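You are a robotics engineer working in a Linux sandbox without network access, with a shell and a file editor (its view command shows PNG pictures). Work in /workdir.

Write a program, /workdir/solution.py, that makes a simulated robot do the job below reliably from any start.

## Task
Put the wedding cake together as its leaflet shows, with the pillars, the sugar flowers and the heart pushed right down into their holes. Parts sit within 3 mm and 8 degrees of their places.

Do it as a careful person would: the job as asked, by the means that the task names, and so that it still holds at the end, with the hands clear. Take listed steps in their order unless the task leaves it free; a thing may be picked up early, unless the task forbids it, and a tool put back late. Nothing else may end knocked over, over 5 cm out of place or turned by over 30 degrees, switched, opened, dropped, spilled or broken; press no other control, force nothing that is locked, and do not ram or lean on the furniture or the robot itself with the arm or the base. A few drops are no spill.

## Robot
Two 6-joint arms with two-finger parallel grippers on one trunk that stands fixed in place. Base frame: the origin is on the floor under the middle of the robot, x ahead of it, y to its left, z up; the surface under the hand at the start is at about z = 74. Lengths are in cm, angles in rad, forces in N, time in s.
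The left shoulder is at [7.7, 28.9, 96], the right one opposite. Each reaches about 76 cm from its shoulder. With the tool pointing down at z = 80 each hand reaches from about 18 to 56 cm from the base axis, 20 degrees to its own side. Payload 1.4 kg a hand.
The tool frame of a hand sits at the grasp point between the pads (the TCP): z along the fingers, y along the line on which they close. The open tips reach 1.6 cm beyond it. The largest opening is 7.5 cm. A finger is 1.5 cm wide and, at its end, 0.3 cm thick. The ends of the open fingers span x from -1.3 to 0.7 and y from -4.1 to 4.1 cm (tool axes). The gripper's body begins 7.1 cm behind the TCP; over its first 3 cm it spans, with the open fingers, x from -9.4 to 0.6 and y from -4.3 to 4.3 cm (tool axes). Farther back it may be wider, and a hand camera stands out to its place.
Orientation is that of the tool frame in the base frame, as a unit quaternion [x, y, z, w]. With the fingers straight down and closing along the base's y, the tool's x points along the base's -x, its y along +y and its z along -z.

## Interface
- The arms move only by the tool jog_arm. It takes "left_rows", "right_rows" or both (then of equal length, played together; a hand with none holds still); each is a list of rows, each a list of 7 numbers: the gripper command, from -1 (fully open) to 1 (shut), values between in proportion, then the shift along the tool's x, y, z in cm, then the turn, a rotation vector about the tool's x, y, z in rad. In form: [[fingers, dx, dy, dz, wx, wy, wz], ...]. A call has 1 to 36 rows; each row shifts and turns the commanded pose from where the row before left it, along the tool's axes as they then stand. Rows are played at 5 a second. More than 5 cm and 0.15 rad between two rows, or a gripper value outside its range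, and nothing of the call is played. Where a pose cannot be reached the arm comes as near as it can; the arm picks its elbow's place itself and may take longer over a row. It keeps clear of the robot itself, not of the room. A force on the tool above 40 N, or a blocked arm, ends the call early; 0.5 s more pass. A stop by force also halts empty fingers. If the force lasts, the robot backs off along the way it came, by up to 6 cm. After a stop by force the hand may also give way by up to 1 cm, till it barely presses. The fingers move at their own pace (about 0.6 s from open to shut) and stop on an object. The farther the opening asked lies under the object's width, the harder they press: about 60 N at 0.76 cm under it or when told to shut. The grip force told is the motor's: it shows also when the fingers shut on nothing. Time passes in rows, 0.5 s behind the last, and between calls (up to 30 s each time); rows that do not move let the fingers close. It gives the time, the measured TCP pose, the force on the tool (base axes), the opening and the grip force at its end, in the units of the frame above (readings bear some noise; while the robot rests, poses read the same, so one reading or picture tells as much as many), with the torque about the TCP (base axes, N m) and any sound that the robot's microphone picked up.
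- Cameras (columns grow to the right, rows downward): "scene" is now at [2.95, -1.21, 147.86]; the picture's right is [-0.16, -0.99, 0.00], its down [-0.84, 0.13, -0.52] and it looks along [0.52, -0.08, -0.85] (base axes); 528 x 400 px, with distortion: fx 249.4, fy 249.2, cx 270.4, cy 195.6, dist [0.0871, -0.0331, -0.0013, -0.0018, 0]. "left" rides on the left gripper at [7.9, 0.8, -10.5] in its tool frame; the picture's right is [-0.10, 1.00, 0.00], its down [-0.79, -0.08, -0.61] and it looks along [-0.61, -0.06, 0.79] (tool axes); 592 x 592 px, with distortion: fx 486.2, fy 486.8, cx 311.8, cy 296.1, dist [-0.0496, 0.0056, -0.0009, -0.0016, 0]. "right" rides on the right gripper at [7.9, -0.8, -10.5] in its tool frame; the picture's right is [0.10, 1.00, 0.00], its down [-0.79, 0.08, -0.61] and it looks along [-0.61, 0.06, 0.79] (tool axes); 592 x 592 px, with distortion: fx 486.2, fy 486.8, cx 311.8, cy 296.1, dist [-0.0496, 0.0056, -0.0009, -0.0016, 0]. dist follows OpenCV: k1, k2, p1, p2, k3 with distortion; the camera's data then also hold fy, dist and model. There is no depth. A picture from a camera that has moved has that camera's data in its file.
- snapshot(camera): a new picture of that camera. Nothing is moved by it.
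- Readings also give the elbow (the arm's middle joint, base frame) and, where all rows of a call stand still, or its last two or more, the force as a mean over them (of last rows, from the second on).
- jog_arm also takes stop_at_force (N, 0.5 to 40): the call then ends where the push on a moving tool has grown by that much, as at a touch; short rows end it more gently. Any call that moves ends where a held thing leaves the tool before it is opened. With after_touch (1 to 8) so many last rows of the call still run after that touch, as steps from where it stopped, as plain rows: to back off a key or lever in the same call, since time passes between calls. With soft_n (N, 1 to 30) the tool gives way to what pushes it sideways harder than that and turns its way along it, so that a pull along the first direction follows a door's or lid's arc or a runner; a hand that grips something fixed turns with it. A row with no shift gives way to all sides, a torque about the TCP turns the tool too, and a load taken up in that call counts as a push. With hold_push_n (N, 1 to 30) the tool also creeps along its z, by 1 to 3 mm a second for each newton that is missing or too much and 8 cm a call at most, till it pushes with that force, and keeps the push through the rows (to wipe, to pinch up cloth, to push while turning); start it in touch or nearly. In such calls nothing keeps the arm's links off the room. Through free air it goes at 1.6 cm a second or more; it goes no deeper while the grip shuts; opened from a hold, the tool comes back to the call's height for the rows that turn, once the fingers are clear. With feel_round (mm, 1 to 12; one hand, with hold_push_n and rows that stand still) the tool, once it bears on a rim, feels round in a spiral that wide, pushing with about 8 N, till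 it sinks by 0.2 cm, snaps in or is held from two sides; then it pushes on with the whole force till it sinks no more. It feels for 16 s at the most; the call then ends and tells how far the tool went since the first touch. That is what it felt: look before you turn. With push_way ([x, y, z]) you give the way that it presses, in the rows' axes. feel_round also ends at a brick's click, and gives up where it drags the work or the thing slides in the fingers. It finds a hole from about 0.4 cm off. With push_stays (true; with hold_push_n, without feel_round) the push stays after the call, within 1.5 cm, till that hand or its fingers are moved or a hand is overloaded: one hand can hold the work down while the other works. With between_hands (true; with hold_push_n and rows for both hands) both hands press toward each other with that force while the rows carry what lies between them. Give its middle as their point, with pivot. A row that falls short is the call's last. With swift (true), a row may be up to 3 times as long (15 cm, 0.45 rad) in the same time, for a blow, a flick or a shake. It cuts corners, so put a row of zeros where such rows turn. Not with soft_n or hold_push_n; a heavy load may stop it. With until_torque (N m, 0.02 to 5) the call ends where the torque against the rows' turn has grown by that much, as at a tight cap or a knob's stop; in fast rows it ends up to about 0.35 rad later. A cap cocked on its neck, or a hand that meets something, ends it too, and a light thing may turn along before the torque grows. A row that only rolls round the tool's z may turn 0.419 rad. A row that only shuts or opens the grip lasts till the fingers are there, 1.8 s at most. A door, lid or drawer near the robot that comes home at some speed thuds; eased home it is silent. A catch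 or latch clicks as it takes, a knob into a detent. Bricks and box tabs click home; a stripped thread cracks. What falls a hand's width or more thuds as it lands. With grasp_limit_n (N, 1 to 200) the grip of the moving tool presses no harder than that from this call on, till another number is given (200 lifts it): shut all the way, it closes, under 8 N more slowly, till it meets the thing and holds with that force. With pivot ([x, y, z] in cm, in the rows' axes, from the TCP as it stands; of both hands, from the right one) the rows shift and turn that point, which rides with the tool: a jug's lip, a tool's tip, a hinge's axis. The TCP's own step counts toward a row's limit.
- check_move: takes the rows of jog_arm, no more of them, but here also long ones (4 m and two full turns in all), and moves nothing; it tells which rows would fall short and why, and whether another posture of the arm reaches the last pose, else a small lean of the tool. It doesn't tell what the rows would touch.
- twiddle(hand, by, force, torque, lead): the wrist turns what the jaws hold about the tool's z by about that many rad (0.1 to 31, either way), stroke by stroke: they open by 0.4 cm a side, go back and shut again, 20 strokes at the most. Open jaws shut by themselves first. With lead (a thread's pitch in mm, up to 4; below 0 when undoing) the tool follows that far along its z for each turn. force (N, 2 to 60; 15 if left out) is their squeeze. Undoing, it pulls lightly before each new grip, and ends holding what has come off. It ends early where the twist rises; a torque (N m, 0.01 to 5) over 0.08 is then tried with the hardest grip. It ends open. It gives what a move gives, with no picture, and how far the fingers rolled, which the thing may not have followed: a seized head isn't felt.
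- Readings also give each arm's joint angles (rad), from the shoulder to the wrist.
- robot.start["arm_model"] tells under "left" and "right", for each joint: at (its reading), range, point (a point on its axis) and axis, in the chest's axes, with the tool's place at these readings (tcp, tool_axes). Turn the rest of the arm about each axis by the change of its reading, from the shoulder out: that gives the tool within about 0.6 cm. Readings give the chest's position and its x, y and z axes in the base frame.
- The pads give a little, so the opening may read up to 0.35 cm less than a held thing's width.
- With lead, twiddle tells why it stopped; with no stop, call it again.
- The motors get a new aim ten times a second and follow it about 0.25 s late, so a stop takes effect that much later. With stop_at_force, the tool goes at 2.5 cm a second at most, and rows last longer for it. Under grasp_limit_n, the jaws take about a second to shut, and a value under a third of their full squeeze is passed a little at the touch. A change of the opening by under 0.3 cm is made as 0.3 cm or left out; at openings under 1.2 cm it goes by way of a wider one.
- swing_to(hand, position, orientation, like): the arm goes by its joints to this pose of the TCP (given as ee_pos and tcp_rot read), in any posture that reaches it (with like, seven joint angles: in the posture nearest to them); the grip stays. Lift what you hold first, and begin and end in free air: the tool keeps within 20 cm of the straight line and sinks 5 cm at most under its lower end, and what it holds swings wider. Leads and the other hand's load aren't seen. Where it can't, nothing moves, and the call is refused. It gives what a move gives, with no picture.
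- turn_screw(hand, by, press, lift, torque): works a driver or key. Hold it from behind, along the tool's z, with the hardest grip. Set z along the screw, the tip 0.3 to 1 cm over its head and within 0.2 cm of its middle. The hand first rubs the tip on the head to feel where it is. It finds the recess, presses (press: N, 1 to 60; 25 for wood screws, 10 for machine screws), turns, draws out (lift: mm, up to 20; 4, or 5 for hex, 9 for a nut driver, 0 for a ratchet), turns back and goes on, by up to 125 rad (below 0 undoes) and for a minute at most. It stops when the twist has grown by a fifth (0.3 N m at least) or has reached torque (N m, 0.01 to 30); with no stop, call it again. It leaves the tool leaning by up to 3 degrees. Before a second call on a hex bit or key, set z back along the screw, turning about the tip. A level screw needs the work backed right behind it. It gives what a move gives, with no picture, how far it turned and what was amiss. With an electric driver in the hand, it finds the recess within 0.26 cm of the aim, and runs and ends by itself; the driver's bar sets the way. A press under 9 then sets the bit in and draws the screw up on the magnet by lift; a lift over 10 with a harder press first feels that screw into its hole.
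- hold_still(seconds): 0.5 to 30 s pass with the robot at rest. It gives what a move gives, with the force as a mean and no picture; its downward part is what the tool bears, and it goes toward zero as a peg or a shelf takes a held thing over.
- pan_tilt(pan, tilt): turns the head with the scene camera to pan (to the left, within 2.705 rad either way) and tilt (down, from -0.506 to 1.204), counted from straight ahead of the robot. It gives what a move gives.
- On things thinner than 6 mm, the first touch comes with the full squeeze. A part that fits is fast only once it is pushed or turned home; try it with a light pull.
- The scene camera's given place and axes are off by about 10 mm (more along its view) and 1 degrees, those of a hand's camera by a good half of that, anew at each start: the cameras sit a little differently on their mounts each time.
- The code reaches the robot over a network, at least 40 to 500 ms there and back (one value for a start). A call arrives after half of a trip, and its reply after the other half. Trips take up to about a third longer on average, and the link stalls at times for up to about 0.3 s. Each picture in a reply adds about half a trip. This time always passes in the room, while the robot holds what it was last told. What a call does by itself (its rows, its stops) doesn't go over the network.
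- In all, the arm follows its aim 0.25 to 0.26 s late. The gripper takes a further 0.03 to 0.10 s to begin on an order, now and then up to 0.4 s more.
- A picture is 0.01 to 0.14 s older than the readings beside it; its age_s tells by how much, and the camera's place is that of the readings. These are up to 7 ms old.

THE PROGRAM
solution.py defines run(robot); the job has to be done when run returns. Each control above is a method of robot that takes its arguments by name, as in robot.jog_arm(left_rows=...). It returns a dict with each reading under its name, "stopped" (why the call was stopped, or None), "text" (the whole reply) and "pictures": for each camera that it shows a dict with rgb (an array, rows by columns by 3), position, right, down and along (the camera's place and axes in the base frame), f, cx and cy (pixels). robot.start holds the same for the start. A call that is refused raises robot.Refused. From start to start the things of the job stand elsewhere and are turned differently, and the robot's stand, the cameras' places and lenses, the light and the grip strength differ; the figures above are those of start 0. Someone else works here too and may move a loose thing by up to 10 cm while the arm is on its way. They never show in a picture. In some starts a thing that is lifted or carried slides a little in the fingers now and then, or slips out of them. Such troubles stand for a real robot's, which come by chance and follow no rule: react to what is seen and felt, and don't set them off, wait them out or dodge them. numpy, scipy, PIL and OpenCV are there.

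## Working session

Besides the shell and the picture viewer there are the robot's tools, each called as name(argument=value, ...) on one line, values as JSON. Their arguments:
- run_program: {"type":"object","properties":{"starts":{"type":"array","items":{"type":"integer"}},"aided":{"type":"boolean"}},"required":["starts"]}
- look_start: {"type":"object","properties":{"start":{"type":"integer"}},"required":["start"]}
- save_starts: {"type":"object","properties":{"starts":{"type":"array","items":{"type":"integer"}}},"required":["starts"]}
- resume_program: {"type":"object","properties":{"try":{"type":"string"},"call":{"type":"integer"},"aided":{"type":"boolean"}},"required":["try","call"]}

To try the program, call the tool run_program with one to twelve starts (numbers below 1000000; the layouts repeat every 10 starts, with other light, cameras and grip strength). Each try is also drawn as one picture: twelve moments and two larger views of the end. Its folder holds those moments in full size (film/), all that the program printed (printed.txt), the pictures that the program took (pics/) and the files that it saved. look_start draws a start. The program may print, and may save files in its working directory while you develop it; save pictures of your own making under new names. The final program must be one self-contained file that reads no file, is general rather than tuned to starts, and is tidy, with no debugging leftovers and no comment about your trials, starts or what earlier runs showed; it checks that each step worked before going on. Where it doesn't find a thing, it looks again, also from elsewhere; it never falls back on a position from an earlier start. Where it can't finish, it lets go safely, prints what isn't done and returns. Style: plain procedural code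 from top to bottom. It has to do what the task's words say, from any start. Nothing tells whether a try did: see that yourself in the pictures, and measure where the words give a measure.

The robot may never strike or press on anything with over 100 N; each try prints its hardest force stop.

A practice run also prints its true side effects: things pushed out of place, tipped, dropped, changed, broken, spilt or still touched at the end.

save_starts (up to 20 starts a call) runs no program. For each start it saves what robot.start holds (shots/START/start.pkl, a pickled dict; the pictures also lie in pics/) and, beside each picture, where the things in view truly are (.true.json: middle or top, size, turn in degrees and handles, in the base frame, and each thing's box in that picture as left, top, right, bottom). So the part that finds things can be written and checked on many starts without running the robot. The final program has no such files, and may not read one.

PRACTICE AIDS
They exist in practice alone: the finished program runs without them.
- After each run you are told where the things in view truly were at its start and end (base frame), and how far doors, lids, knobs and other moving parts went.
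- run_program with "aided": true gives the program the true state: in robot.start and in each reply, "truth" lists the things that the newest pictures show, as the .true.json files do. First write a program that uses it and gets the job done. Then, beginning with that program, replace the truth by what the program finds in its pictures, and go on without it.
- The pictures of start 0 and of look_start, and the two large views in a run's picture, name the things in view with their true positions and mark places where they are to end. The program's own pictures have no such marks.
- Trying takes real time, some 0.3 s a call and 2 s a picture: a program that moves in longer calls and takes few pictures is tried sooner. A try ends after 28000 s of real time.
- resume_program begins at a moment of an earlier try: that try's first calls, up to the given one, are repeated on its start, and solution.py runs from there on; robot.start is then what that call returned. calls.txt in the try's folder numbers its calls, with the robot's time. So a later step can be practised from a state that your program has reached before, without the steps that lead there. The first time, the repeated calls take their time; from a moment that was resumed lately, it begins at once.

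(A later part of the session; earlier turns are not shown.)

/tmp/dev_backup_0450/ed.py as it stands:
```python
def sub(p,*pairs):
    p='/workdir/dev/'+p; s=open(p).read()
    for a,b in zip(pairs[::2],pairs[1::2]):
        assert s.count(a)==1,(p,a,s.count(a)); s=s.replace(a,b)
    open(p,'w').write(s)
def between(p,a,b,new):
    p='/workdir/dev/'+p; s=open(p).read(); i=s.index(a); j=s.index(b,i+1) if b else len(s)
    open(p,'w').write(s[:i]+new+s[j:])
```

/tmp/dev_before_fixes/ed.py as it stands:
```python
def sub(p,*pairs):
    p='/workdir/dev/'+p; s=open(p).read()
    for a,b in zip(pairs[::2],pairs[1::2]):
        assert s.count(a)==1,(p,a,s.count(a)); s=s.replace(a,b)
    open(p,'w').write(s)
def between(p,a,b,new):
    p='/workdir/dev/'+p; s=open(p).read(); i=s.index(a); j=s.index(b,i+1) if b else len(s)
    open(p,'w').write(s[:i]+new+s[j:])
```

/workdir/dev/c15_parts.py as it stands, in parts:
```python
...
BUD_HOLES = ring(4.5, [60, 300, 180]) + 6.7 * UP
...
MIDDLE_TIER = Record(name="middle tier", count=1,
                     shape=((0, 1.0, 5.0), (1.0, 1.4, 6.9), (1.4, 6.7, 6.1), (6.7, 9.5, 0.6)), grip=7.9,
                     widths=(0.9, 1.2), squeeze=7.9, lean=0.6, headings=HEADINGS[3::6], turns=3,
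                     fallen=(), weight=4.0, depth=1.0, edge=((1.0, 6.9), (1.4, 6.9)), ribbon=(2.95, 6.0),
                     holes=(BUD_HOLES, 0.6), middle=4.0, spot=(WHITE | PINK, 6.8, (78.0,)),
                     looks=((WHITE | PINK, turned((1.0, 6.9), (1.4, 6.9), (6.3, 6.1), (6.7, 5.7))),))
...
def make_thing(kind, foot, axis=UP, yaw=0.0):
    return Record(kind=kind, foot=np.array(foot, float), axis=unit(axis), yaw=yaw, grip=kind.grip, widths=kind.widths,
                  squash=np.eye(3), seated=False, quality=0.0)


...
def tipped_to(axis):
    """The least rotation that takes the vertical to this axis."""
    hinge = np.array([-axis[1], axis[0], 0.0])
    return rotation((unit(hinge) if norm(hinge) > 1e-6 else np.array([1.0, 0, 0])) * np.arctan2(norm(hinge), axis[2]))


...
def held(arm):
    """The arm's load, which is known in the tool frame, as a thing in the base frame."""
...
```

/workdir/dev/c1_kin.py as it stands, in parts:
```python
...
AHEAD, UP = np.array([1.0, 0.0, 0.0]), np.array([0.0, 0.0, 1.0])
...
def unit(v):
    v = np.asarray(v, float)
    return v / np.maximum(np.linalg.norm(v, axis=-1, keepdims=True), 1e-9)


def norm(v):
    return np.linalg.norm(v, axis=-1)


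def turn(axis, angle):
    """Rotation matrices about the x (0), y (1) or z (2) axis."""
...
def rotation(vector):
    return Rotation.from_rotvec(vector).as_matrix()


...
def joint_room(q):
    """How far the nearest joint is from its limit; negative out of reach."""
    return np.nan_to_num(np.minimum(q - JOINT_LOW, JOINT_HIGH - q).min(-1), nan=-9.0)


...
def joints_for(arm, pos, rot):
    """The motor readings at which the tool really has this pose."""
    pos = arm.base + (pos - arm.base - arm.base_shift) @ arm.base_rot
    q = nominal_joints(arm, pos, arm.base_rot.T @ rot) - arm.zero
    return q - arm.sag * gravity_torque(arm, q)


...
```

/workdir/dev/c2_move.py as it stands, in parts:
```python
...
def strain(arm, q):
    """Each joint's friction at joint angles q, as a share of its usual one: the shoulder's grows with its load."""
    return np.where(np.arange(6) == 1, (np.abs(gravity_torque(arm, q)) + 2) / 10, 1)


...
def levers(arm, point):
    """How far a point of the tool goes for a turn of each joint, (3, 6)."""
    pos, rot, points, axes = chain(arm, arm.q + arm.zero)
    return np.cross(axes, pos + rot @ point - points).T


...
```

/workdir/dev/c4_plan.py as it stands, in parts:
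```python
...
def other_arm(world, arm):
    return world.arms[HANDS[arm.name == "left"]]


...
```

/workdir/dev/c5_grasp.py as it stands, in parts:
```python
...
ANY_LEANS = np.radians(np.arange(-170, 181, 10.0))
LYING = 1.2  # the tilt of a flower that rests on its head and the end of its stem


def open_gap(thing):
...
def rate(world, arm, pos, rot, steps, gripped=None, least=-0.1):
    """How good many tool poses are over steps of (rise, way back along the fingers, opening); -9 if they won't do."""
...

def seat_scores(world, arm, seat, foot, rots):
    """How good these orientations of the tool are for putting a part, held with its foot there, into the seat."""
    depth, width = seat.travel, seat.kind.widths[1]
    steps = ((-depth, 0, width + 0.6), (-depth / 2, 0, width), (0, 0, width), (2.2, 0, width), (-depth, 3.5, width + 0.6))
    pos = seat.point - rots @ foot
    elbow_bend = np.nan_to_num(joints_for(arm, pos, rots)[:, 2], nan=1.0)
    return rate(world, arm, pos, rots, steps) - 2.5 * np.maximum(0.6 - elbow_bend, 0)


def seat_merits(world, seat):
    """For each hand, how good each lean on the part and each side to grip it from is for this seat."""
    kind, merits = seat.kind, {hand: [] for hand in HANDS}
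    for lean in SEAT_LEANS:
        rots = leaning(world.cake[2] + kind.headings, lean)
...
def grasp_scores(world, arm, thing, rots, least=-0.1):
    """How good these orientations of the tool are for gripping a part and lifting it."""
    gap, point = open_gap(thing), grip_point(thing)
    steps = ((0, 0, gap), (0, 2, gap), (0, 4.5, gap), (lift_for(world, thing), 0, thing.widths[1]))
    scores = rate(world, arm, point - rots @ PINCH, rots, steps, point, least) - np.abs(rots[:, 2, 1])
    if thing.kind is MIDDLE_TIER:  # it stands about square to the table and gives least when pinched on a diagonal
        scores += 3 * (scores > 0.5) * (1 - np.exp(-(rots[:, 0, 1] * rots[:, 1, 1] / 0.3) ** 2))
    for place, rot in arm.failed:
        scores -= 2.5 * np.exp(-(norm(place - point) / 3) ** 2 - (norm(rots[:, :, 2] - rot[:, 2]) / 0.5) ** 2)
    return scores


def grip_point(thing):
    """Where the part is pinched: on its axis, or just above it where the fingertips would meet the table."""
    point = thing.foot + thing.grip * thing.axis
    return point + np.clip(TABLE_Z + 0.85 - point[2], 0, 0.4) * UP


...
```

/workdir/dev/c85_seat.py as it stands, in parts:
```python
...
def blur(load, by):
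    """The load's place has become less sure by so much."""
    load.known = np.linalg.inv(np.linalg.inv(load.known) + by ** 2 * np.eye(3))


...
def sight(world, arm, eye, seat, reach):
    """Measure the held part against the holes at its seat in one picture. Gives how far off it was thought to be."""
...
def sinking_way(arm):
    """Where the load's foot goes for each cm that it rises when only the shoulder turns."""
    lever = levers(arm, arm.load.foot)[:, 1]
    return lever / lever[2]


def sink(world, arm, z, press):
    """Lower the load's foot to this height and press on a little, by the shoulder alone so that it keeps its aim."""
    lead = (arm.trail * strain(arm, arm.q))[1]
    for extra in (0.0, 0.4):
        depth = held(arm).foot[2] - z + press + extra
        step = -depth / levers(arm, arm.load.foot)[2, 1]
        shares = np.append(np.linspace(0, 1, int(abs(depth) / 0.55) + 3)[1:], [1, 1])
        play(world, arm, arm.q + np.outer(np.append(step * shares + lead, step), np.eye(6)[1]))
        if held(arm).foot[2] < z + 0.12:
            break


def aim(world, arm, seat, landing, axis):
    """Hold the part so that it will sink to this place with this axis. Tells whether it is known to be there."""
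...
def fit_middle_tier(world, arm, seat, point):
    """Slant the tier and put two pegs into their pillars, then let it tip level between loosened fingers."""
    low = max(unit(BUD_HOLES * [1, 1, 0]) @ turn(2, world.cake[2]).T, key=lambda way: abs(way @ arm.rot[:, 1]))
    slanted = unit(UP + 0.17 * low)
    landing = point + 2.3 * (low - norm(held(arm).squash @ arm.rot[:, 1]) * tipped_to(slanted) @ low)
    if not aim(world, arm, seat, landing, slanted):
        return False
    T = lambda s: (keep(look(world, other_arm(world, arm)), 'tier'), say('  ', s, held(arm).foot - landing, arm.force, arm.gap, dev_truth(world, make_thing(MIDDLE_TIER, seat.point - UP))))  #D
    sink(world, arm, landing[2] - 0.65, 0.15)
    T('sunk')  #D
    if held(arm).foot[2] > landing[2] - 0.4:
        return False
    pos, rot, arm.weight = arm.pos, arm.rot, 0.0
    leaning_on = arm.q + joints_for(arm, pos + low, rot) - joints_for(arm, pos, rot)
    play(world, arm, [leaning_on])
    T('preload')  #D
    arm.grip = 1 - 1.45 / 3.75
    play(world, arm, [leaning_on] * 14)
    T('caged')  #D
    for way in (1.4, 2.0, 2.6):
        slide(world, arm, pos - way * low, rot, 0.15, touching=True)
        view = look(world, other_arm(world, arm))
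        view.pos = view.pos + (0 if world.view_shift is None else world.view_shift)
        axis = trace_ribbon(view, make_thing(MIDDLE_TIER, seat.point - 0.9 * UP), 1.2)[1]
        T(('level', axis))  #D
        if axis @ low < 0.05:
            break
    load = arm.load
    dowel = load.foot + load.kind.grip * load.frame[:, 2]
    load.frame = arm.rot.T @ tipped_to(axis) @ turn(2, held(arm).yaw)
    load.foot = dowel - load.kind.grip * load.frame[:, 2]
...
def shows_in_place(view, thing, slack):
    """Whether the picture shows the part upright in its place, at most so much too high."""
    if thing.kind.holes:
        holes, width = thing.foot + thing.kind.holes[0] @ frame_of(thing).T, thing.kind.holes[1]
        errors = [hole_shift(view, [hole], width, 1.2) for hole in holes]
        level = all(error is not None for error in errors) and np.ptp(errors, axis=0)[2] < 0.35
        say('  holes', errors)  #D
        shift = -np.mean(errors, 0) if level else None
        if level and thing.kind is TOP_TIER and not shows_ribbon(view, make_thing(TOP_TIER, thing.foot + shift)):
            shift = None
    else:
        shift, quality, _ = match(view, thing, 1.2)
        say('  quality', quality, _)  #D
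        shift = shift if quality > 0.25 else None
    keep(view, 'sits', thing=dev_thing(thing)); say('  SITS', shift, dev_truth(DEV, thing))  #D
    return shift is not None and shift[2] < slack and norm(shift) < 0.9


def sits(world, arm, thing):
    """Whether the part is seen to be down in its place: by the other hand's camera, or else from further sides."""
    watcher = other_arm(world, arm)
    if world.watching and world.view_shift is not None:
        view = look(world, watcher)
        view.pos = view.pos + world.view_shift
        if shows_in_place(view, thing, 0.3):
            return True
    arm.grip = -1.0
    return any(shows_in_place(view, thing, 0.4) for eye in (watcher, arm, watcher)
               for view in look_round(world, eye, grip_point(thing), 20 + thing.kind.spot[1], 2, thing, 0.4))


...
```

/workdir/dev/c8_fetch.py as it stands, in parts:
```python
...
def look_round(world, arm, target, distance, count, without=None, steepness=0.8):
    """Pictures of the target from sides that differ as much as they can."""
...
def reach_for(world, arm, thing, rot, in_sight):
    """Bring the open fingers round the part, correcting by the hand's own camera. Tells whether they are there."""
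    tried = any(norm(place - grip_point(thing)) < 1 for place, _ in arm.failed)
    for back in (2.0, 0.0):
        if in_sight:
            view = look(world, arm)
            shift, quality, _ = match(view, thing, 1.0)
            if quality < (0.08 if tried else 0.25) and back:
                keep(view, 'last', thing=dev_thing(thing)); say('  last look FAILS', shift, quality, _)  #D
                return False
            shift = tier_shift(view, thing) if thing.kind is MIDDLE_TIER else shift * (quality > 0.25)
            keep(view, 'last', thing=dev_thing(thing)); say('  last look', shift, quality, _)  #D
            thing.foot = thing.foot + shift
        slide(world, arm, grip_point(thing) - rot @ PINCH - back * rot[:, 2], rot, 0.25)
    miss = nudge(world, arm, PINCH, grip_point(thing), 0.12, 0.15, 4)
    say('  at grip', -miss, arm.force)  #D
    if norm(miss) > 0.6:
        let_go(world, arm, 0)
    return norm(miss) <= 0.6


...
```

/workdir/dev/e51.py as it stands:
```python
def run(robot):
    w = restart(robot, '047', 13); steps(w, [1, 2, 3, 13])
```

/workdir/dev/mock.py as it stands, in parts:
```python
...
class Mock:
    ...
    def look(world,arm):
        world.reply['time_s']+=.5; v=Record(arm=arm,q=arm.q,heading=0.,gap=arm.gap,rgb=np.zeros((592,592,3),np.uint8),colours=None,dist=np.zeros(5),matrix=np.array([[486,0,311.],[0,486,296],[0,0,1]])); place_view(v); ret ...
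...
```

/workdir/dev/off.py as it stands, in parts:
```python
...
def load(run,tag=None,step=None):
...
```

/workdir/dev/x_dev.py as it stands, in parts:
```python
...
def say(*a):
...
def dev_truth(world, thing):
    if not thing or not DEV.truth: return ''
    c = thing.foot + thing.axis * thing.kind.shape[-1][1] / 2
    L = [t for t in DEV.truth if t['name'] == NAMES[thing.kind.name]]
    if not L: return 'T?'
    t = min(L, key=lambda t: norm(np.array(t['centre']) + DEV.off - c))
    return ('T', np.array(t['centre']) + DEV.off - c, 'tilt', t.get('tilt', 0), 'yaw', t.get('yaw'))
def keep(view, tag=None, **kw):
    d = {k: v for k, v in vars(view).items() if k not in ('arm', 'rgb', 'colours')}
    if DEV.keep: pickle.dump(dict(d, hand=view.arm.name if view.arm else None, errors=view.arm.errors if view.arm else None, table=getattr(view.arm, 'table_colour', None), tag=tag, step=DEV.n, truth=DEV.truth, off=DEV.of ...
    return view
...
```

```bash
cd /workdir; for d in runs/06[1-68]*; do [ -f $d/log.txt ] && awk -v r=${d#runs/} '/CHECKPOINT 13/{f=1} /CHECKPOINT 14/{f=0} f&&/^   sunk/{printf "%s %s", r, $0} f&&/^  TRY/{print "  ->", $6, $7}  f&&/TAKE BACK/{print "      BACK"}' $d/log.txt; done | cut -c1-150; grep -h "SITS\|holes" runs/068_start5[2359]/log.txt | tail -30 | grep -v "tilt 0 yaw -1[2-6]" | cut -c1-130 | tail -22
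```

```text
065_start76    sunk [-.14 .08 -.65] [-2.80 .80 -5.80] 0.99   -> IN 1.48
065_start77    sunk [-.12 .00 -.69] [1.60 -.30 -4.40] 1.01   -> IN 1.41
065_start78    sunk [-.09 .03 -.59] [-1.70 1.20 -4.90] 0.96   -> IN 1.48
065_start84    sunk [-.26 .09 -.86] [-5.20 3.10 -7.90] 0.99   -> IN 1.48
066_start80    sunk [-.14 .10 -.81] [-5.30 3.60 -7.50] 0.81   -> IN 1.40
066_start81    sunk [-.05 .08 -.58] [2.60 -.50 -3.20] 0.95   -> IN 1.45
066_start82    sunk [-.13 .13 -.67] [-4.40 3.00 -6.60] 0.96   -> IN 1.46
066_start83    sunk [-.11 .05 -.62] [-2.00 .10 -5.10] 0.98   -> IN 1.48
066_start85    sunk [-.23 .08 -.73] [-3.30 2.70 -4.70] 0.86   -> IN 1.46
066_start86    sunk [-.16 .14 -.72] [-4.50 1.20 -5.50] 0.87   -> IN 1.50
      BACK
066_start86    sunk [-.07 .07 -.76] [-1.40 1.40 -6.60] 0.90   -> IN 1.50
      BACK
066_start86    sunk [-.07 .09 -.58] [-6.50 2.80 -8.00] 0.93   -> IN 1.44
066_start87    sunk [-.06 .13 -.71] [1.20 -1.40 -4.00] 0.94   -> IN 1.46
066_start88    sunk [-.10 .07 -.66] [-.40 .00 -3.70] 0.99   -> IN 1.48
066_start89    sunk [-.32 -.03 -.74] [-.40 .30 -4.00] 0.99   -> IN 1.49
066_start94    sunk [.50 -.33 -.48] [5.40 -2.50 -1.80] 0.95   -> IN 1.46
      BACK
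068_start50    sunk [-.01 .14 -.68] [-2.60 1.50 -6.90] 0.84 (T [.90 1.10 .55] tilt 9 yaw 150.00)  -> IN 1.46
068_start51    sunk [-.17 .13 -.84] [.80 -.60 -4.30] 0.98 (T [-1.20 .00 .55] tilt 7 yaw 151.00)  -> IN 1.48
      BACK
068_start52    sunk [-.12 .15 -.78] [-2.10 .70 -6.00] 0.94 (T [-1.30 .00 .55] tilt 9 yaw 150.00)  -> IN 1.44
068_start53    sunk [-.07 -.05 -.57] [.50 -1.30 -4.00] 0.99 (T [.80 -.90 .45] tilt 9 yaw -91.00)  -> IN 1.50
068_start54    sunk [-.00 .09 -.29] [-2.90 1.90 -5.60] 0.94 (T [.70 1.10 1.15] tilt 9 yaw 28.00)  -> out 0.94
068_start54    sunk [-.24 .05 -.28] [-1.90 -.60 -6.10] 0.94 (T [.70 1.00 1.15] tilt 10 yaw 31.00)  -> out 0.94
068_start54    sunk [-.31 .12 -.53] [6.10 -1.80 -2.40] 0.94 (T [.30 1.00 1.05] tilt 9 yaw 28.00)  -> IN 1.40
068_start55    sunk [-.08 .14 -.61] [1.10 .10 -4.30] 1.03 (T [.70 .90 .65] tilt 10 yaw -89.00)  -> IN 1.42
068_start56    sunk [.08 -.16 -.98] [3.40 -3.90 -.60] 0.97 (T [.70 -1.00 .45] tilt 8 yaw -90.00)  -> IN 1.48
068_start59    sunk [-.10 .13 -.75] [2.70 -1.70 -4.70] 0.98 (T [-.90 .00 .65] tilt 8 yaw 28.00)  -> IN 1.47
  holes ([.01 .04 .02])
  holes ([.01 -.02 .00])
  holes ([.00 -.00 -.00])
  holes (None None None)
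  SITS None (T [.00 .00 .05] tilt 0 yaw -90.00)
  holes ([-.07 -.12 .06] [.05 .03 .02] [.04 -.02 .08])
  SITS [-.01 .04 -.05] (T [.00 .00 .05] tilt 0 yaw -90.00)
  holes ([.01 .01 .02])
  holes ([.04 -.04 .00])
  holes ([.02 .06 .01])
  SITS [-.02 -.06 -.01] (T [.03 -.04 -.05] tilt 0 yaw -110.00)
  holes (None None [.04 -.11 .08])
  SITS None (T [.00 .00 .05] tilt 0 yaw -90.00)
  holes ([.04 -.05 .07] [.02 .09 .04] [.05 .00 .09])
  SITS [-.04 -.01 -.07] (T [.00 .00 .05] tilt 0 yaw -90.00)
  holes (None)
  holes ([.71 -.04 -.05])
  holes ([.00 -.04 .01])
  holes ([-.00 -.01 -.02])
  holes ([-.00 .08 .10] [-.02 .22 .09] [.06 .08 .16])
  SITS [-.01 -.13 -.12] (T [.00 -.10 .05] tilt 0 yaw 30.00)
```

```bash
cd /workdir; python3 - <<'E'
exec(open('/workdir/dev/ed.py').read())
sub('c5_grasp.py','''LYING = 1.2  # the tilt of a flower that rests on its head and the end of its stem
''','''LYING = 1.2  # the tilt of a flower that rests on its head and the end of its stem
SLANT = 0.25  # the tilt at which the middle tier is put on its pillars
''','''def seat_scores(world, arm, seat, foot, rots):''','''def low_side(world, rots):
    """The side of the middle tier that goes down first: along the closing line, between two of its pegs."""
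    ways = unit(BUD_HOLES * [1, 1, 0]) @ turn(2, world.cake[2]).T
    return ways[np.abs(rots[..., 1] @ ways.T).argmax(-1)]


def seat_scores(world, arm, seat, foot, rots):''','''    pos = seat.point - rots @ foot
    elbow_bend = np.nan_to_num(joints_for(arm, pos, rots)[:, 2], nan=1.0)
    return rate(world, arm, pos, rots, steps) - 2.5 * np.maximum(0.6 - elbow_bend, 0)
''','''    pos = seat.point - rots @ foot
    elbow_bend = np.nan_to_num(joints_for(arm, pos, rots)[:, 2], nan=1.0)
    if seat.kind is MIDDLE_TIER:
        low = low_side(world, rots)
        slanted = rotation(SLANT * np.cross(UP, low)) @ rots
        q = joints_for(arm, seat.point + UP - slanted @ foot + np.array([1.5 * low, -2.5 * low]), slanted)
        elbow_bend = np.where(joint_room(q) > 0.05, q[..., 2], 0).min(0) - 0.3
    return rate(world, arm, pos, rots, steps) - 2.5 * np.maximum(0.6 - elbow_bend, 0)
''','scores += 3 * (scores > 0.5)','scores += 6 * (scores > 0.5)')
sub('c8_fetch.py','''            if quality < (0.08 if tried else 0.25) and back:''','''            if quality < (0.08 if tried or thing.kind is MIDDLE_TIER else 0.25) and back:''')
sub('c85_seat.py','''    lead = (arm.trail * strain(arm, arm.q))[1]
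    for extra in (0.0, 0.4):
        depth = held(arm).foot[2] - z + press + extra
        step = -depth / levers(arm, arm.load.foot)[2, 1]
''','''    lead, lever = (arm.trail * strain(arm, arm.q))[1], levers(arm, arm.load.foot)[2, 1]
    far_enough = arm.q[1] - (held(arm).foot[2] - z) / lever
    for extra in (0.0, 0.4, 0.8, 1.2):
        depth = held(arm).foot[2] - z + press + extra
        step = -depth / lever
''','''        if held(arm).foot[2] < z + 0.12:
            break
''','''        say('   sink', extra, held(arm).foot[2] - z, (far_enough - arm.q[1]) * lever, arm.force)  #D
        if held(arm).foot[2] < z + 0.12 or extra and arm.q[1] > far_enough:
            break
''')
between('c85_seat.py','''    low = max(unit(BUD_HOLES''','''    pos, rot, arm.weight = arm.pos, arm.rot, 0.0''','''    low, watcher = low_side(world, arm.rot), other_arm(world, arm)
    slanted = unit(UP + SLANT * low)
    landing = point + 2.3 * (low - norm(held(arm).squash @ arm.rot[:, 1]) * tipped_to(slanted) @ low)
    tipping = 1.7 * (point - arm.base) * [1, 1, 0] / norm(point - arm.base) ** 2  # what the sinking adds to its axis
    if not aim(world, arm, seat, landing, unit(slanted - tipping)):
        return False
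    T = lambda s: (keep(look(world, other_arm(world, arm)), 'tier'), say('  ', s, held(arm).foot - landing, held(arm).axis - slanted, arm.force, arm.gap, dev_truth(world, make_thing(MIDDLE_TIER, seat.point - UP))))  #D
    sink(world, arm, landing[2] - 0.65, 0.15)
    T('sunk')  #D
    blur(arm.load, 0.15)
    sight(world, arm, watcher, seat, 0.5)
    depth = landing[2] - held(arm).foot[2]
    aside = held(arm).foot - landing + depth * sinking_way(arm)
    say('   check', depth, aside, held(arm).axis - slanted)  #D
    if depth < 0.45 or norm(aside) > 0.4 or norm(held(arm).axis - slanted) > 0.08:
        return False
''')
sub('c85_seat.py','for way in (1.4, 2.0, 2.6):','for way in (1.9, 2.5, 3.1):','''        view = look(world, other_arm(world, arm))
        view.pos = view.pos + (0 if''','''        view = look(world, watcher)
        view.pos = view.pos + (0 if''')
E
grep -n "def sits" -A14 dev/c85_seat.py
```

```text
320:def sits(world, arm, thing):
321-    """Whether the part is seen to be down in its place: by the other hand's camera, or else from further sides."""
322-    watcher = other_arm(world, arm)
323-    if world.watching and world.view_shift is not None:
324-        view = look(world, watcher)
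325-        view.pos = view.pos + world.view_shift
326-        if shows_in_place(view, thing, 0.3):
327-            return True
328-    arm.grip = -1.0
329-    return any(shows_in_place(view, thing, 0.4) for eye in (watcher, arm, watcher)
330-               for view in look_round(world, eye, grip_point(thing), 20 + thing.kind.spot[1], 2, thing, 0.4))
331-
332-
333-def take_back(world, arm, thing, rot):
334-    """Take a part that doesn't sit right where it was let go, the pads square to it. Tells whether the hand holds it."""
```

```bash
cd /workdir; for d in runs/06[3-6]*; do [ -f $d/log.txt ] && awk -v r=${d#runs/} '/CHECKPOINT 13/{f=1;printf "%s ", r} /CHECKPOINT 14/{f=0;print ""} f&&/^    sight/{k=$3 $4 $5; if(k!=l && n<2){printf "%s %s %s ", $3,$4,$5; n++}; l=k} f&&/holes \(\[.*\] \[.*\] \[/{if(!h)printf "%s", $0; h=1}' $d/log.txt; done | cut -c1-170
```

```text
065_start76 [-.08 .14 .14] [-.01 .00 .02]   holes ([-.12 .12 .27] [-.15 .18 .30] [.03 .15 .28])
065_start77 [-.10 .14 -.16] [-.00 .00 .01]   holes ([.05 .17 .20] [.10 .32 .19] [.10 .24 .22])
065_start78 [.14 -.23 -.01] [.33 -.04 -.05]   holes ([.00 -.06 .02] [.04 .09 .06] [.02 .06 .03])
065_start84 [-.02 .03 -.02] [.03 .01 .02]   holes ([-.01 .06 .00] [.02 .16 .01] [.01 .09 .04])
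066_start80 [-.15 .32 .01] [-.12 .03 .09]   holes ([-.03 .26 .08] [-.06 -.53 -.15] [-.01 -.53 -.19])
066_start81 [.10 -.01 -.03] [.00 .23 -.18]   holes ([-.03 .05 -.06] [.01 .19 -.04] [-.01 .10 -.01])
066_start82 [-.01 .03 .03] [.02 .04 .13]   holes ([-.04 -.03 -.10] [-.03 .08 -.06] [-.02 -.03 -.05])
066_start83 [.01 .15 .07] [-.02 .04 .10]   holes ([.00 .09 .08] [.01 .24 .06] [.04 .14 .13])
066_start85 [.09 .00 -.04] [-.00 -.02 -.04]   holes ([.35 -.35 .19] [.23 -.13 .34] [.06 -.04 .04])
066_start86 [-.13 .09 .12] [.00 .30 .13]   holes ([-.30 -.08 -.29] [-.85 -.24 -.76] [-.79 -.37 -.64])
066_start87 [-.12 .08 -.08] [-.14 .02 .05]   holes ([-.10 .24 .05] [-.06 .37 .04] [-.06 .26 .11])
066_start88 [.01 -.07 -.10] [.09 -.04 -.08]   holes ([.06 -.03 -.06] [.02 -.01 -.02] [.14 .01 -.02])
066_start89 [.06 .08 .19] [.02 .08 .29]   holes ([.10 .10 .34] [.07 .21 .28] [.13 .12 .32])
066_start94 [.01 -.01 -.00] [.01 .03 .08]   holes ([-.47 .03 -.13] [-.63 -.15 -.53] [-.59 -.24 -.43])
```

```bash
cd /workdir; python3 - <<'E'
exec(open('/workdir/dev/ed.py').read())
sub('c85_seat.py','np.ptp(errors, axis=0)[2] < 0.35','np.ptp(errors, axis=0).max() < 0.35',
'shift[2] < slack and norm(shift) < 0.9','shift[2] < slack and norm(shift) < (0.5 if thing.kind is MIDDLE_TIER else 0.9)',
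'''    arm.grip = -1.0
    return any(shows_in_place(view, thing, 0.4) for eye in (watcher, arm, watcher)
               for view in look_round(world, eye, grip_point(thing), 20 + thing.kind.spot[1], 2, thing, 0.4))''',
'''    arm.grip, steepness = -1.0, 0.7 if thing.kind is MIDDLE_TIER else 0.4
    return any(shows_in_place(view, thing, 0.4) for eye in (watcher, arm, watcher)
               for view in look_round(world, eye, grip_point(thing), 20 + thing.kind.spot[1], 2, thing, steepness))''')
E
./mk dev/e51.py
```

```text
(no output)
```

run_program(starts=[50,51,54,56,53,57], aided=true)

```text
start 50: the program ran to its end; ended at 428 s after 213 calls; force stops 0; side effects: none; picture: runs/069_start50/film.png
truly, at the start (base frame, cm): bottom cake tier middle [53.3, -3.4, 78.1], turned -90.0 degrees; middle cake tier middle [59.9, 18.2, 78.7], turned -178.0 degrees; top cake tier middle [45.4, 23.3, 76.6], turned -170.0 degrees; cake pillar middle [42.8, 34.1, 80.7], turned -94.0 degrees; pillar collar middle [38.7, 12.3, 74.8], turned 71.0 degrees; cake pillar middle [48.8, 33.7, 80.7], turned -94.0 degrees; pillar collar middle [37.6, 23.2, 74.8], turned 8.0 degrees; cake pillar middle [54.8, 33.3, 80.7], turned -94.0 degrees; pillar collar middle [32.5, 21.8, 74.8], turned -141.0 degrees; sugar rose middle [46.5, -48.7, 76.1], turned 143.0 degrees; sugar rose middle [57.9, -33.7, 76.1], turned 170.0 degrees; sugar rose middle [38.6, -54.9, 76.2], turned -23.0 degrees; sugar rose middle [35.1, 2.2, 76.2], turned -28.0 degrees; sugar rose middle [55.8, -38.5, 75.0], turned -112.0 degrees; sugar rose middle [47.3, -56.7, 76.2], turned -161.0 degrees; sugar rosebud middle [33.5, -33.8, 76.0], turned 93.0 degrees
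truly, at the end (base frame, cm): bottom cake tier middle [53.3, -3.4, 78.1], turned -90.0 degrees; middle cake tier middle [53.3, -3.4, 91.5], turned 150.0 degrees; top cake tier middle [45.4, 23.3, 76.6], turned -170.0 degrees; pillar collar middle [38.7, 12.3, 74.8], turned 71.0 degrees; pillar collar middle [37.6, 23.2, 74.8], turned 8.0 degrees; pillar collar middle [32.5, 21.8, 74.8], turned -141.0 degrees; sugar rose middle [46.5, -48.7, 76.1], turned 143.0 degrees; sugar rose middle [57.9, -33.7, 76.1], turned 170.0 degrees; sugar rose middle [38.6, -54.9, 76.2], turned -23.0 degrees; sugar rose middle [35.1, 2.2, 76.2], turned -28.0 degrees; sugar rose middle [55.8, -38.5, 75.0], turned -112.0 degrees; sugar rose middle [47.3, -56.7, 76.2], turned -161.0 degrees; sugar rosebud middle [33.5, -33.8, 76.0], turned 93.0 degrees; sugar rosebud middle [31.5, -41.9, 76.1], turned -101.0 degrees; sugar rosebud middle [37.5, -11.6, 76.1], turned 77.0 degrees; large sugar rose middle [55.4, -21.1, 75.8], turned -121.0 degrees

start 51: the program ran to its end; ended at 550 s after 296 calls; force stops 0; side effects: none; picture: runs/069_start51/film.png
truly, at the start (base frame, cm): bottom cake tier middle [45.5, 5.0, 78.1], turned -90.0 degrees; middle cake tier middle [47.9, 28.4, 78.7], turned -82.0 degrees; top cake tier middle [41.3, 53.0, 76.6], turned 126.0 degrees; cake pillar middle [39.5, 41.5, 80.7], turned -90.0 degrees; pillar collar middle [26.9, 19.5, 74.8], turned -71.0 degrees; cake pillar middle [45.5, 41.5, 80.7], turned -90.0 degrees; pillar collar middle [28.1, 29.5, 74.8], turned -43.0 degrees; cake pillar middle [51.5, 41.5, 80.7], turned -90.0 degrees; pillar collar middle [50.3, 52.8, 74.8], turned 134.0 degrees; sugar rose middle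 [28.6, 6.7, 76.2], turned -82.0 degrees; sugar rose middle [32.1, -9.5, 75.0], turned 161.0 degrees; sugar rose middle [31.2, -41.6, 76.2], turned 49.0 degrees; sugar rose middle [51.6, -28.2, 76.0], turned -44.0 degrees; sugar rose middle [34.6, -37.6, 76.2], turned 50.0 degrees; sugar rose middle [49.6, -25.5, 76.1], turned 111.0 degrees; sugar rosebud middle [27.8, -14.9, 76.1], turned 177.0 degrees
truly, at the end (base frame, cm): bottom cake tier middle [45.5, 5.0, 78.1], turned -90.0 degrees; middle cake tier middle [45.5, 5.0, 91.5], turned 150.0 degrees; top cake tier middle [41.3, 53.0, 76.6], turned 126.0 degrees; pillar collar middle [26.9, 19.5, 74.8], turned -71.0 degrees; pillar collar middle [28.1, 29.5, 74.8], turned -43.0 degrees; pillar collar middle [50.3, 52.8, 74.8], turned 134.0 degrees; sugar rose middle [28.6, 6.7, 76.2], turned -82.0 degrees; sugar rose middle [32.1, -9.5, 75.0], turned 161.0 degrees; sugar rose middle [31.2, -41.6, 76.2], turned 49.0 degrees; sugar rose middle [51.6, -28.2, 76.0], turned -44.0 degrees; sugar rose middle [34.6, -37.6, 76.2], turned 50.0 degrees; sugar rose middle [49.6, -25.5, 76.1], turned 111.0 degrees; sugar rosebud middle [27.8, -14.9, 76.1], turned 177.0 degrees; sugar rosebud middle [27.8, -4.6, 76.0], turned 6.0 degrees; sugar rosebud middle [25.3, -29.0, 76.0], turned -11.0 degrees; large sugar rose middle [51.4, -35.8, 76.6], turned -118.0 degrees

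start 54: the program ran to its end; ended at 399 s after 206 calls; force stops 0; side effects: none; picture: runs/069_start54/film.png
truly, at the start (base frame, cm): bottom cake tier middle [57.5, 0.8, 78.1], turned -92.0 degrees; middle cake tier middle [58.5, 23.3, 78.7], turned 86.0 degrees; top cake tier middle [39.7, 8.3, 76.6], turned 87.0 degrees; cake pillar middle [53.8, 39.8, 80.7], turned -81.0 degrees; pillar collar middle [43.5, 27.7, 74.8], turned 80.0 degrees; cake pillar middle [59.7, 40.8, 80.7], turned -81.0 degrees; pillar collar middle [43.4, 17.0, 74.8], turned -31.0 degrees; pillar collar middle [40.6, 46.2, 74.8], turned -97.0 degrees; sugar rose middle [38.5, -9.4, 76.2], turned -4.0 degrees; sugar rose middle [41.3, -44.7, 76.1], turned 131.0 degrees; sugar rose middle [59.5, -37.9, 76.2], turned 172.0 degrees; sugar rose middle [61.9, -32.2, 76.3], turned 133.0 degrees; sugar rose middle [49.7, -47.4, 76.2], turned 116.0 degrees; sugar rose middle [36.4, -24.4, 75.3], turned 99.0 degrees; sugar rosebud middle [37.7, -30.8, 76.0], turned 24.0 degrees; sugar rosebud middle [37.0, -15.1, 76.0], turned 82.0 degrees
truly, at the end (base frame, cm): bottom cake tier middle [57.5, 0.8, 78.1], turned -92.0 degrees; middle cake tier middle [57.6, 0.8, 91.5], turned 28.0 degrees; top cake tier middle [39.7, 8.3, 76.6], turned 87.0 degrees; pillar collar middle [43.5, 27.7, 74.8], turned 80.0 degrees; pillar collar middle [43.4, 17.0, 74.8], turned -31.0 degrees; pillar collar middle [40.6, 46.2, 74.8], turned -97.0 degrees; sugar rose middle [38.5, -9.4, 76.2], turned -4.0 degrees; sugar rose middle [41.3, -44.7, 76.1], turned 131.0 degrees; sugar rose middle [59.5, -37.9, 76.2], turned 172.0 degrees; sugar rose middle [61.9, -32.2, 76.3],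 turned 133.0 degrees; sugar rose middle [49.7, -47.4, 76.2], turned 116.0 degrees; sugar rose middle [36.4, -24.4, 75.3], turned 99.0 degrees; sugar rosebud middle [37.7, -30.8, 76.0], turned 24.0 degrees; sugar rosebud middle [37.0, -15.1, 76.0], turned 82.0 degrees; sugar rosebud middle [37.8, -26.4, 75.1], turned 94.0 degrees; large sugar rose middle [37.6, -41.2, 75.8], turned 2.0 degrees

start 56: the program ran to its end; ended at 384 s after 217 calls; force stops 0; side effects: none; picture: runs/069_start56/film.png
truly, at the start (base frame, cm): bottom cake tier middle [49.3, 6.1, 78.1], turned -90.0 degrees; middle cake tier middle [63.0, 28.4, 78.7], turned -179.0 degrees; top cake tier middle [49.8, 24.4, 76.6], turned 62.0 degrees; cake pillar middle [36.1, 37.4, 80.7], turned -88.0 degrees; pillar collar middle [31.5, 29.7, 74.8], turned -158.0 degrees; cake pillar middle [42.1, 37.7, 80.7], turned -88.0 degrees; pillar collar middle [37.5, 24.1, 74.8], turned 128.0 degrees; cake pillar middle [48.1, 37.9, 80.7], turned -88.0 degrees; pillar collar middle [30.2, 13.3, 74.8], turned -157.0 degrees; sugar rose middle [32.3, 6.9, 76.2], turned 127.0 degrees; sugar rose middle [48.2, -36.0, 75.3], turned -177.0 degrees; sugar rose middle [27.6, -26.1, 76.2], turned 63.0 degrees; sugar rose middle [45.5, -10.3, 76.2], turned -50.0 degrees; sugar rose middle [28.0, -14.4, 76.2], turned -105.0 degrees; sugar rose middle [49.7, -29.3, 75.0], turned -101.0 degrees; sugar rosebud middle [31.4, -0.1, 76.1], turned 132.0 degrees
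truly, at the end (base frame, cm): bottom cake tier middle [49.3, 6.1, 78.1], turned -90.0 degrees; middle cake tier middle [49.3, 6.1, 91.5], turned 150.0 degrees; top cake tier middle [49.8, 24.4, 76.6], turned 62.0 degrees; cake pillar middle [47.0, 2.0, 81.4], turned -140.0 degrees; pillar collar middle [31.5, 29.7, 74.8], turned -158.0 degrees; pillar collar middle [37.5, 24.1, 74.8], turned 128.0 degrees; pillar collar middle [30.2, 13.3, 74.8], turned -157.0 degrees; sugar rose middle [32.3, 6.9, 76.2], turned 127.0 degrees; sugar rose middle [48.2, -36.0, 75.3], turned -177.0 degrees; sugar rose middle [27.6, -26.1, 76.2], turned 63.0 degrees; sugar rose middle [45.5, -10.3, 76.2], turned -50.0 degrees; sugar rose middle [28.0, -14.4, 76.2], turned -105.0 degrees; sugar rose middle [49.7, -29.3, 75.0], turned -101.0 degrees; sugar rosebud middle [31.4, -0.1, 76.1], turned 132.0 degrees; sugar rosebud middle [41.5, -41.6, 76.0], turned -66.0 degrees; sugar rosebud middle [46.9, -42.4, 76.0], turned -18.0 degrees

start 53: the program ran to its end; ended at 369 s after 186 calls; force stops 0; side effects: none; picture: runs/069_start53/film.png
truly, at the start (base frame, cm): bottom cake tier middle [45.5, -5.0, 78.1], turned -90.0 degrees; middle cake tier middle [50.0, 17.9, 78.7], turned -71.0 degrees; top cake tier middle [31.9, 24.1, 76.6], turned -147.0 degrees; cake pillar middle [37.3, 36.9, 80.7], turned -97.0 degrees; pillar collar middle [62.3, 21.3, 74.8], turned -114.0 degrees; cake pillar middle [43.2, 36.2, 80.7], turned -97.0 degrees; pillar collar middle [32.2, 10.3, 74.8], turned 9.0 degrees; cake pillar middle [49.2, 35.6, 80.7], turned -97.0 degrees; pillar collar middle [29.9, 35.9, 74.8], turned 8.0 degrees; sugar rose middle [49.6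, -43.0, 76.2], turned 149.0 degrees; sugar rose middle [50.2, -24.1, 76.2], turned -104.0 degrees; sugar rose middle [28.6, -50.0, 75.0], turned -96.0 degrees; sugar rose middle [27.5, 4.6, 76.2], turned -7.0 degrees; sugar rose middle [32.9, -42.2, 76.1], turned 58.0 degrees; sugar rose middle [43.8, -28.0, 77.0], turned -90.0 degrees; sugar rosebud middle [28.7, -4.0, 76.1], turned -23.0 degrees
truly, at the end (base frame, cm): bottom cake tier middle [45.6, -5.1, 78.1], turned -90.0 degrees; middle cake tier middle [45.5, -5.0, 91.5], turned -91.0 degrees; top cake tier middle [31.9, 24.1, 76.6], turned -147.0 degrees; cake pillar middle [43.2, -1.0, 81.4], turned -147.0 degrees; pillar collar middle [62.3, 21.3, 74.8], turned -114.0 degrees; pillar collar middle [32.2, 10.3, 74.8], turned 9.0 degrees; pillar collar middle [29.9, 35.9, 74.8], turned 8.0 degrees; sugar rose middle [49.6, -43.0, 76.2], turned 149.0 degrees; sugar rose middle [50.2, -24.1, 76.2], turned -104.0 degrees; sugar rose middle [28.6, -50.0, 75.0], turned -96.0 degrees; sugar rose middle [27.5, 4.6, 76.2], turned -7.0 degrees; sugar rose middle [32.9, -42.2, 76.1], turned 58.0 degrees; sugar rose middle [43.8, -28.0, 77.0], turned -90.0 degrees; sugar rosebud middle [28.7, -4.0, 76.1], turned -23.0 degrees; sugar rosebud middle [41.6, -50.2, 76.0], turned -54.0 degrees; sugar rosebud middle [38.3, -28.0, 76.8], turned -52.0 degrees

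start 57: the program ran to its end; ended at 542 s after 269 calls; force stops 0; side effects: none; picture: runs/069_start57/film.png
truly, at the start (base frame, cm): bottom cake tier middle [50.5, -10.0, 78.1], turned -90.0 degrees; middle cake tier middle [62.8, 11.8, 78.7], turned -82.0 degrees; top cake tier middle [40.9, 16.7, 76.6], turned 132.0 degrees; cake pillar middle [55.4, 30.8, 80.7], turned -107.0 degrees; pillar collar middle [34.4, -11.3, 74.8], turned -151.0 degrees; pillar collar middle [47.0, 27.5, 74.8], turned -179.0 degrees; pillar collar middle [31.9, 18.3, 74.8], turned -123.0 degrees; sugar rose middle [54.5, -51.9, 76.2], turned -64.0 degrees; sugar rose middle [50.3, -25.3, 75.3], turned 56.0 degrees; sugar rose middle [32.5, -40.5, 76.2], turned 63.0 degrees; sugar rose middle [55.0, -25.1, 76.2], turned -8.0 degrees; sugar rose middle [30.7, -47.3, 76.2], turned -67.0 degrees; sugar rose middle [54.8, -37.5, 76.2], turned 79.0 degrees; sugar rosebud middle [35.4, -52.5, 76.1], turned 131.0 degrees; sugar rosebud middle [47.0, -58.1, 76.0], turned 108.0 degrees; sugar rosebud middle [33.0, -23.2, 76.0], turned 155.0 degrees
truly, at the end (base frame, cm): bottom cake tier middle [50.6, -10.2, 78.1], turned -89.0 degrees; middle cake tier middle [50.6, -10.2, 91.5], turned -89.0 degrees; top cake tier middle [40.9, 16.7, 76.6], turned 132.0 degrees; pillar collar middle [34.4, -11.3, 74.8], turned -151.0 degrees; pillar collar middle [47.0, 27.5, 74.8], turned -179.0 degrees; pillar collar middle [31.9, 18.3, 74.8], turned -123.0 degrees; sugar rose middle [54.5, -51.9, 76.2], turned -64.0 degrees; sugar rose middle [50.3, -25.3, 75.3], turned 56.0 degrees; sugar rose middle [32.5, -40.5, 76.2], turned 63.0 degrees; sugar rose middle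 [55.0, -25.1, 76.2], turned -8.0 degrees; sugar rose middle [30.7, -47.3, 76.2], turned -67.0 degrees; sugar rose middle [54.8, -37.5, 76.2], turned 79.0 degrees; sugar rosebud middle [35.4, -52.5, 76.1], turned 131.0 degrees; sugar rosebud middle [47.0, -58.1, 76.0], turned 108.0 degrees; sugar rosebud middle [33.0, -23.2, 76.0], turned 155.0 degrees; large sugar rose middle [34.0, -17.4, 76.6], turned 102.0 degrees
```

```bash
cd /workdir; dev/sm 069; for s in 50 51 54 56 53 57; do echo == $s; W=165 dev/st 069_start$s 13 'watch|last look|FETCH|sight|turn|swag|aim [0-4]|inspect|yaw [0-9-]*\.[0-9]*$|plan|at grip|CHECK|pinch .*/.*/|RESULT|None None|SITS None|preload' 60; done
```

```text
069_start50  14: | last 14 call 212 t 421.90 cpu 24.11
069_start51  13:ig--+ 14: | last 14 call 295 t 543.60 cpu 40.58
069_start53  14: | last 14 call 185 t 363.00 cpu 15.86
069_start54  14: | last 14 call 205 t 394.30 cpu 18.32
069_start56  14: | last 14 call 216 t 377.10 cpu 21.19
069_start57  1:iig+ 3:Fiig+ 14: | last 14 call 268 t 535.20 cpu 30.48
== 50
  lifted gap 1.02 5.00 lean 1.05 pinch [.02 -.00 1.09] (T [-.21 -.36 -.11] tilt 0 yaw -176.00)
  over (2.00 -89.93) t 331.40
   sink 0.00 0.46 -0.44 [-4.20 2.00 -4.90]
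   sink 0.40 0.39 -0.15 [-.60 -.20 -2.70]
   sink 0.80 -0.26 0.59 [-3.00 .90 -4.20]
   sunk [-.04 -.05 -.91] [.02 .02 .00] [-3.00 .90 -4.20] 0.93 (T [-1.60 .00 .55] tilt 12 yaw 151.00)
   check 0.91 [.09 -.11 .00] [.02 .02 .00]
   caged [-.27 -.33 -.77] [-.00 .04 -.00] [5.50 -2.10 -.20] 1.46 (T [-1.50 .10 .65] tilt 15 yaw 149.00)
   (level [.01 -.00 1.00]) [1.90 -.27 -.56] [.01 .03 .00] [1.70 -.60 1.20] 1.46 (T [-.10 .10 .05] tilt 0 yaw 150.00)
  TRY 0 [-.30 .00 -.29] IN 1.46 t 400.40
  holes ([.09 -.16 .08] [.07 -.01 .07] [.17 -.04 .12])
  SITS [-.11 .07 -.09] (T [.00 .00 .05] tilt 0 yaw 150.00)
== 51
  pinch 1.14/7.0 hangs
  pinch 1.06/4.9 hangs
  pinch 1.06/4.8 hangs
  pinch 1.15/5.2 hangs
  pinch 1.14/6.1 hangs
  pinch 1.06/4.0 hangs
  pinch 1.06/4.6 hangs
  lifted gap 0.95 6.40 lean 0.52 pinch [-.02 .00 1.16] (T [-.20 -.29 .26] tilt 1 yaw -81.00)
  over (2.01 -90.58) t 335.90
  TRY 0 [-.26 -.14 1.63] out 0.95 t 397.60
  TRY 1 [-.33 -.10 1.56] out 0.95 t 456.40
   sink 0.00 0.06 -0.08 [.90 -2.20 -3.90]
   sunk [-.08 .04 -.59] [-.00 .00 -.00] [.90 -2.20 -3.90] 0.95 (T [-1.80 .10 .85] tilt 14 yaw 150.00)
   check 0.59 [.02 -.02 .00] [-.00 .00 -.00]
   caged [.28 -.09 -.78] [-.02 .01 -.01] [.70 .20 -.60] 1.46 (T [-1.40 .00 .65] tilt 14 yaw 149.00)
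   (level [.03 .01 1.00]) [1.95 -.17 -.63] [-.00 .00 -.00] [.90 .00 .10] 1.48 (T [-.30 .10 .15] tilt 2 yaw 149.00)
  TRY 2 [-.70 -.32 -.41] IN 1.48 t 524.40
  holes ([.03 -.09 -.01] [.04 .04 .04] [.09 -.07 .04])
  SITS [-.05 .04 -.02] (T [.00 .00 .05] tilt 0 yaw 150.00)
== 54
  pinch 1.15/8.1 hangs
  lifted gap 0.97 6.60 lean 0.87 pinch [.06 .00 1.06] (T [.33 .08 .01] tilt 0 yaw 88.00)
  over (2.19 -32.36) t 337.40
   sink 0.00 -0.12 0.26 [.60 .10 -4.40]
   sunk [-.08 .11 -.77] [.01 .01 -.00] [.60 .10 -4.40] 0.97 (T [.80 1.50 .65] tilt 14 yaw 29.00)
   check 0.76 [.06 .08 .00] [.00 .01 -.00]
   caged [-.22 .11 -.60] [.01 .02 -.00] [-5.90 .30 -1.80] 1.48 (T [.70 1.10 .65] tilt 14 yaw 27.00)
   (level [-.00 .00 1.00]) [-1.26 -1.71 -.67] [.00 .01 -.00] [-.10 -.10 -.30] 1.48 (T [.10 .10 .15] tilt 0 yaw 28.00)
  TRY 0 [.06 .37 -.46] IN 1.48 t 374.30
  holes ([-.14 .07 .02] [-.14 .21 .09] [.00 .10 .09])
  SITS [.09 -.13 -.07] (T [.10 .00 .05] tilt 0 yaw 28.00)
== 56
  lifted gap 1.04 4.30 lean 0.70 pinch [-.26 .00 .92] (T [.09 -.70 -.07] tilt 1 yaw -178.00)
  over (2.02 -90.10) t 301.60
   sink 0.00 0.06 -0.03 [.30 -.70 -4.80]
   sunk [-.15 .03 -.59] [-.02 .01 -.01] [.30 -.70 -4.80] 1.04 (T [-1.60 .00 .85] tilt 15 yaw 150.00)
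   check 0.59 [-.05 -.01 .00] [-.02 .01 -.01]
   caged [.06 -.13 -.79] [-.05 .02 -.01] [.90 -.80 .00] 1.44 (T [-1.40 .00 .65] tilt 15 yaw 150.00)
   (level [.01 .00 1.00]) [1.52 -.05 -.82] [-.02 .01 -.01] [-1.20 .20 -2.50] 1.48 (T [-.50 .10 .05] tilt 2 yaw 150.00)
  TRY 0 [-.96 .01 -.60] IN 1.48 t 357.90
  holes ([-.02 -.05 -.04] [-.01 .10 -.02] [.05 -.01 .04])
  SITS [-.01 -.01 .00] (T [.00 .00 .05] tilt 0 yaw 150.00)
== 53
  lifted gap 0.96 6.90 lean 0.70 pinch [-.11 .00 1.05] (T [.03 .36 -.22] tilt 0 yaw -69.00)
  over (2.19 29.69) t 306.60
   sink 0.00 0.07 -0.02 [-1.80 -1.00 -5.50]
   sunk [-.07 -.02 -.58] [.01 -.01 -.00] [-1.80 -1.00 -5.50] 0.97 (T [.90 -1.50 .65] tilt 15 yaw -92.00)
   check 0.63 [.02 .01 .00] [.01 -.01 -.00]
   caged [-.15 -.18 -.60] [.02 -.03 -.01] [-2.00 1.10 -.90] 1.47 (T [.80 -1.40 .75] tilt 16 yaw -91.00)
   (level [-.01 .00 1.00]) [-.97 1.57 -.64] [.01 -.01 -.00] [-1.30 1.20 -.50] 1.46 (T [.20 -.30 -.05] tilt 1 yaw -90.00)
  TRY 0 [.37 -.62 -.44] IN 1.46 t 342.80
  holes ([-.08 -.10 -.07] [-.04 .03 -.06] [-.01 -.06 .02])
  SITS [.04 .05 .04] (T [.00 .00 .05] tilt 0 yaw -91.00)
== 57
  lifted gap 0.98 5.00 lean 0.87 pinch [.02 .00 1.05] (T [.30 -.13 .03] tilt 0 yaw -83.00)
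  over (2.17 -29.99) t 468.00
   sink 0.00 0.10 -0.08 [.70 -.20 -4.80]
   sunk [-.10 .13 -.55] [-.00 -.00 .00] [.70 -.20 -4.80] 0.98 (T [.80 1.30 .85] tilt 14 yaw -89.00)
   check 0.53 [-.01 .04 .00] [-.00 .00 -.00]
   caged [-.14 .02 -.55] [.01 .01 -.00] [-.80 -.80 -1.30] 1.50 (T [.70 .90 .65] tilt 13 yaw -88.00)
   (level [-.00 .01 1.00]) [-1.10 -1.85 -.29] [-.00 .01 -.00] [1.20 -1.80 .10] 1.50 (T [.20 -.10 .15] tilt 0 yaw -89.00)
  TRY 0 [.06 .20 -.08] IN 1.50 t 514.50
  holes ([-.04 .16 .04] [-.08 .29 -.06] [-.03 .31 .07])
  SITS [.05 -.25 -.02] (T [.10 -.20 .05] tilt 0 yaw -89.00)
```

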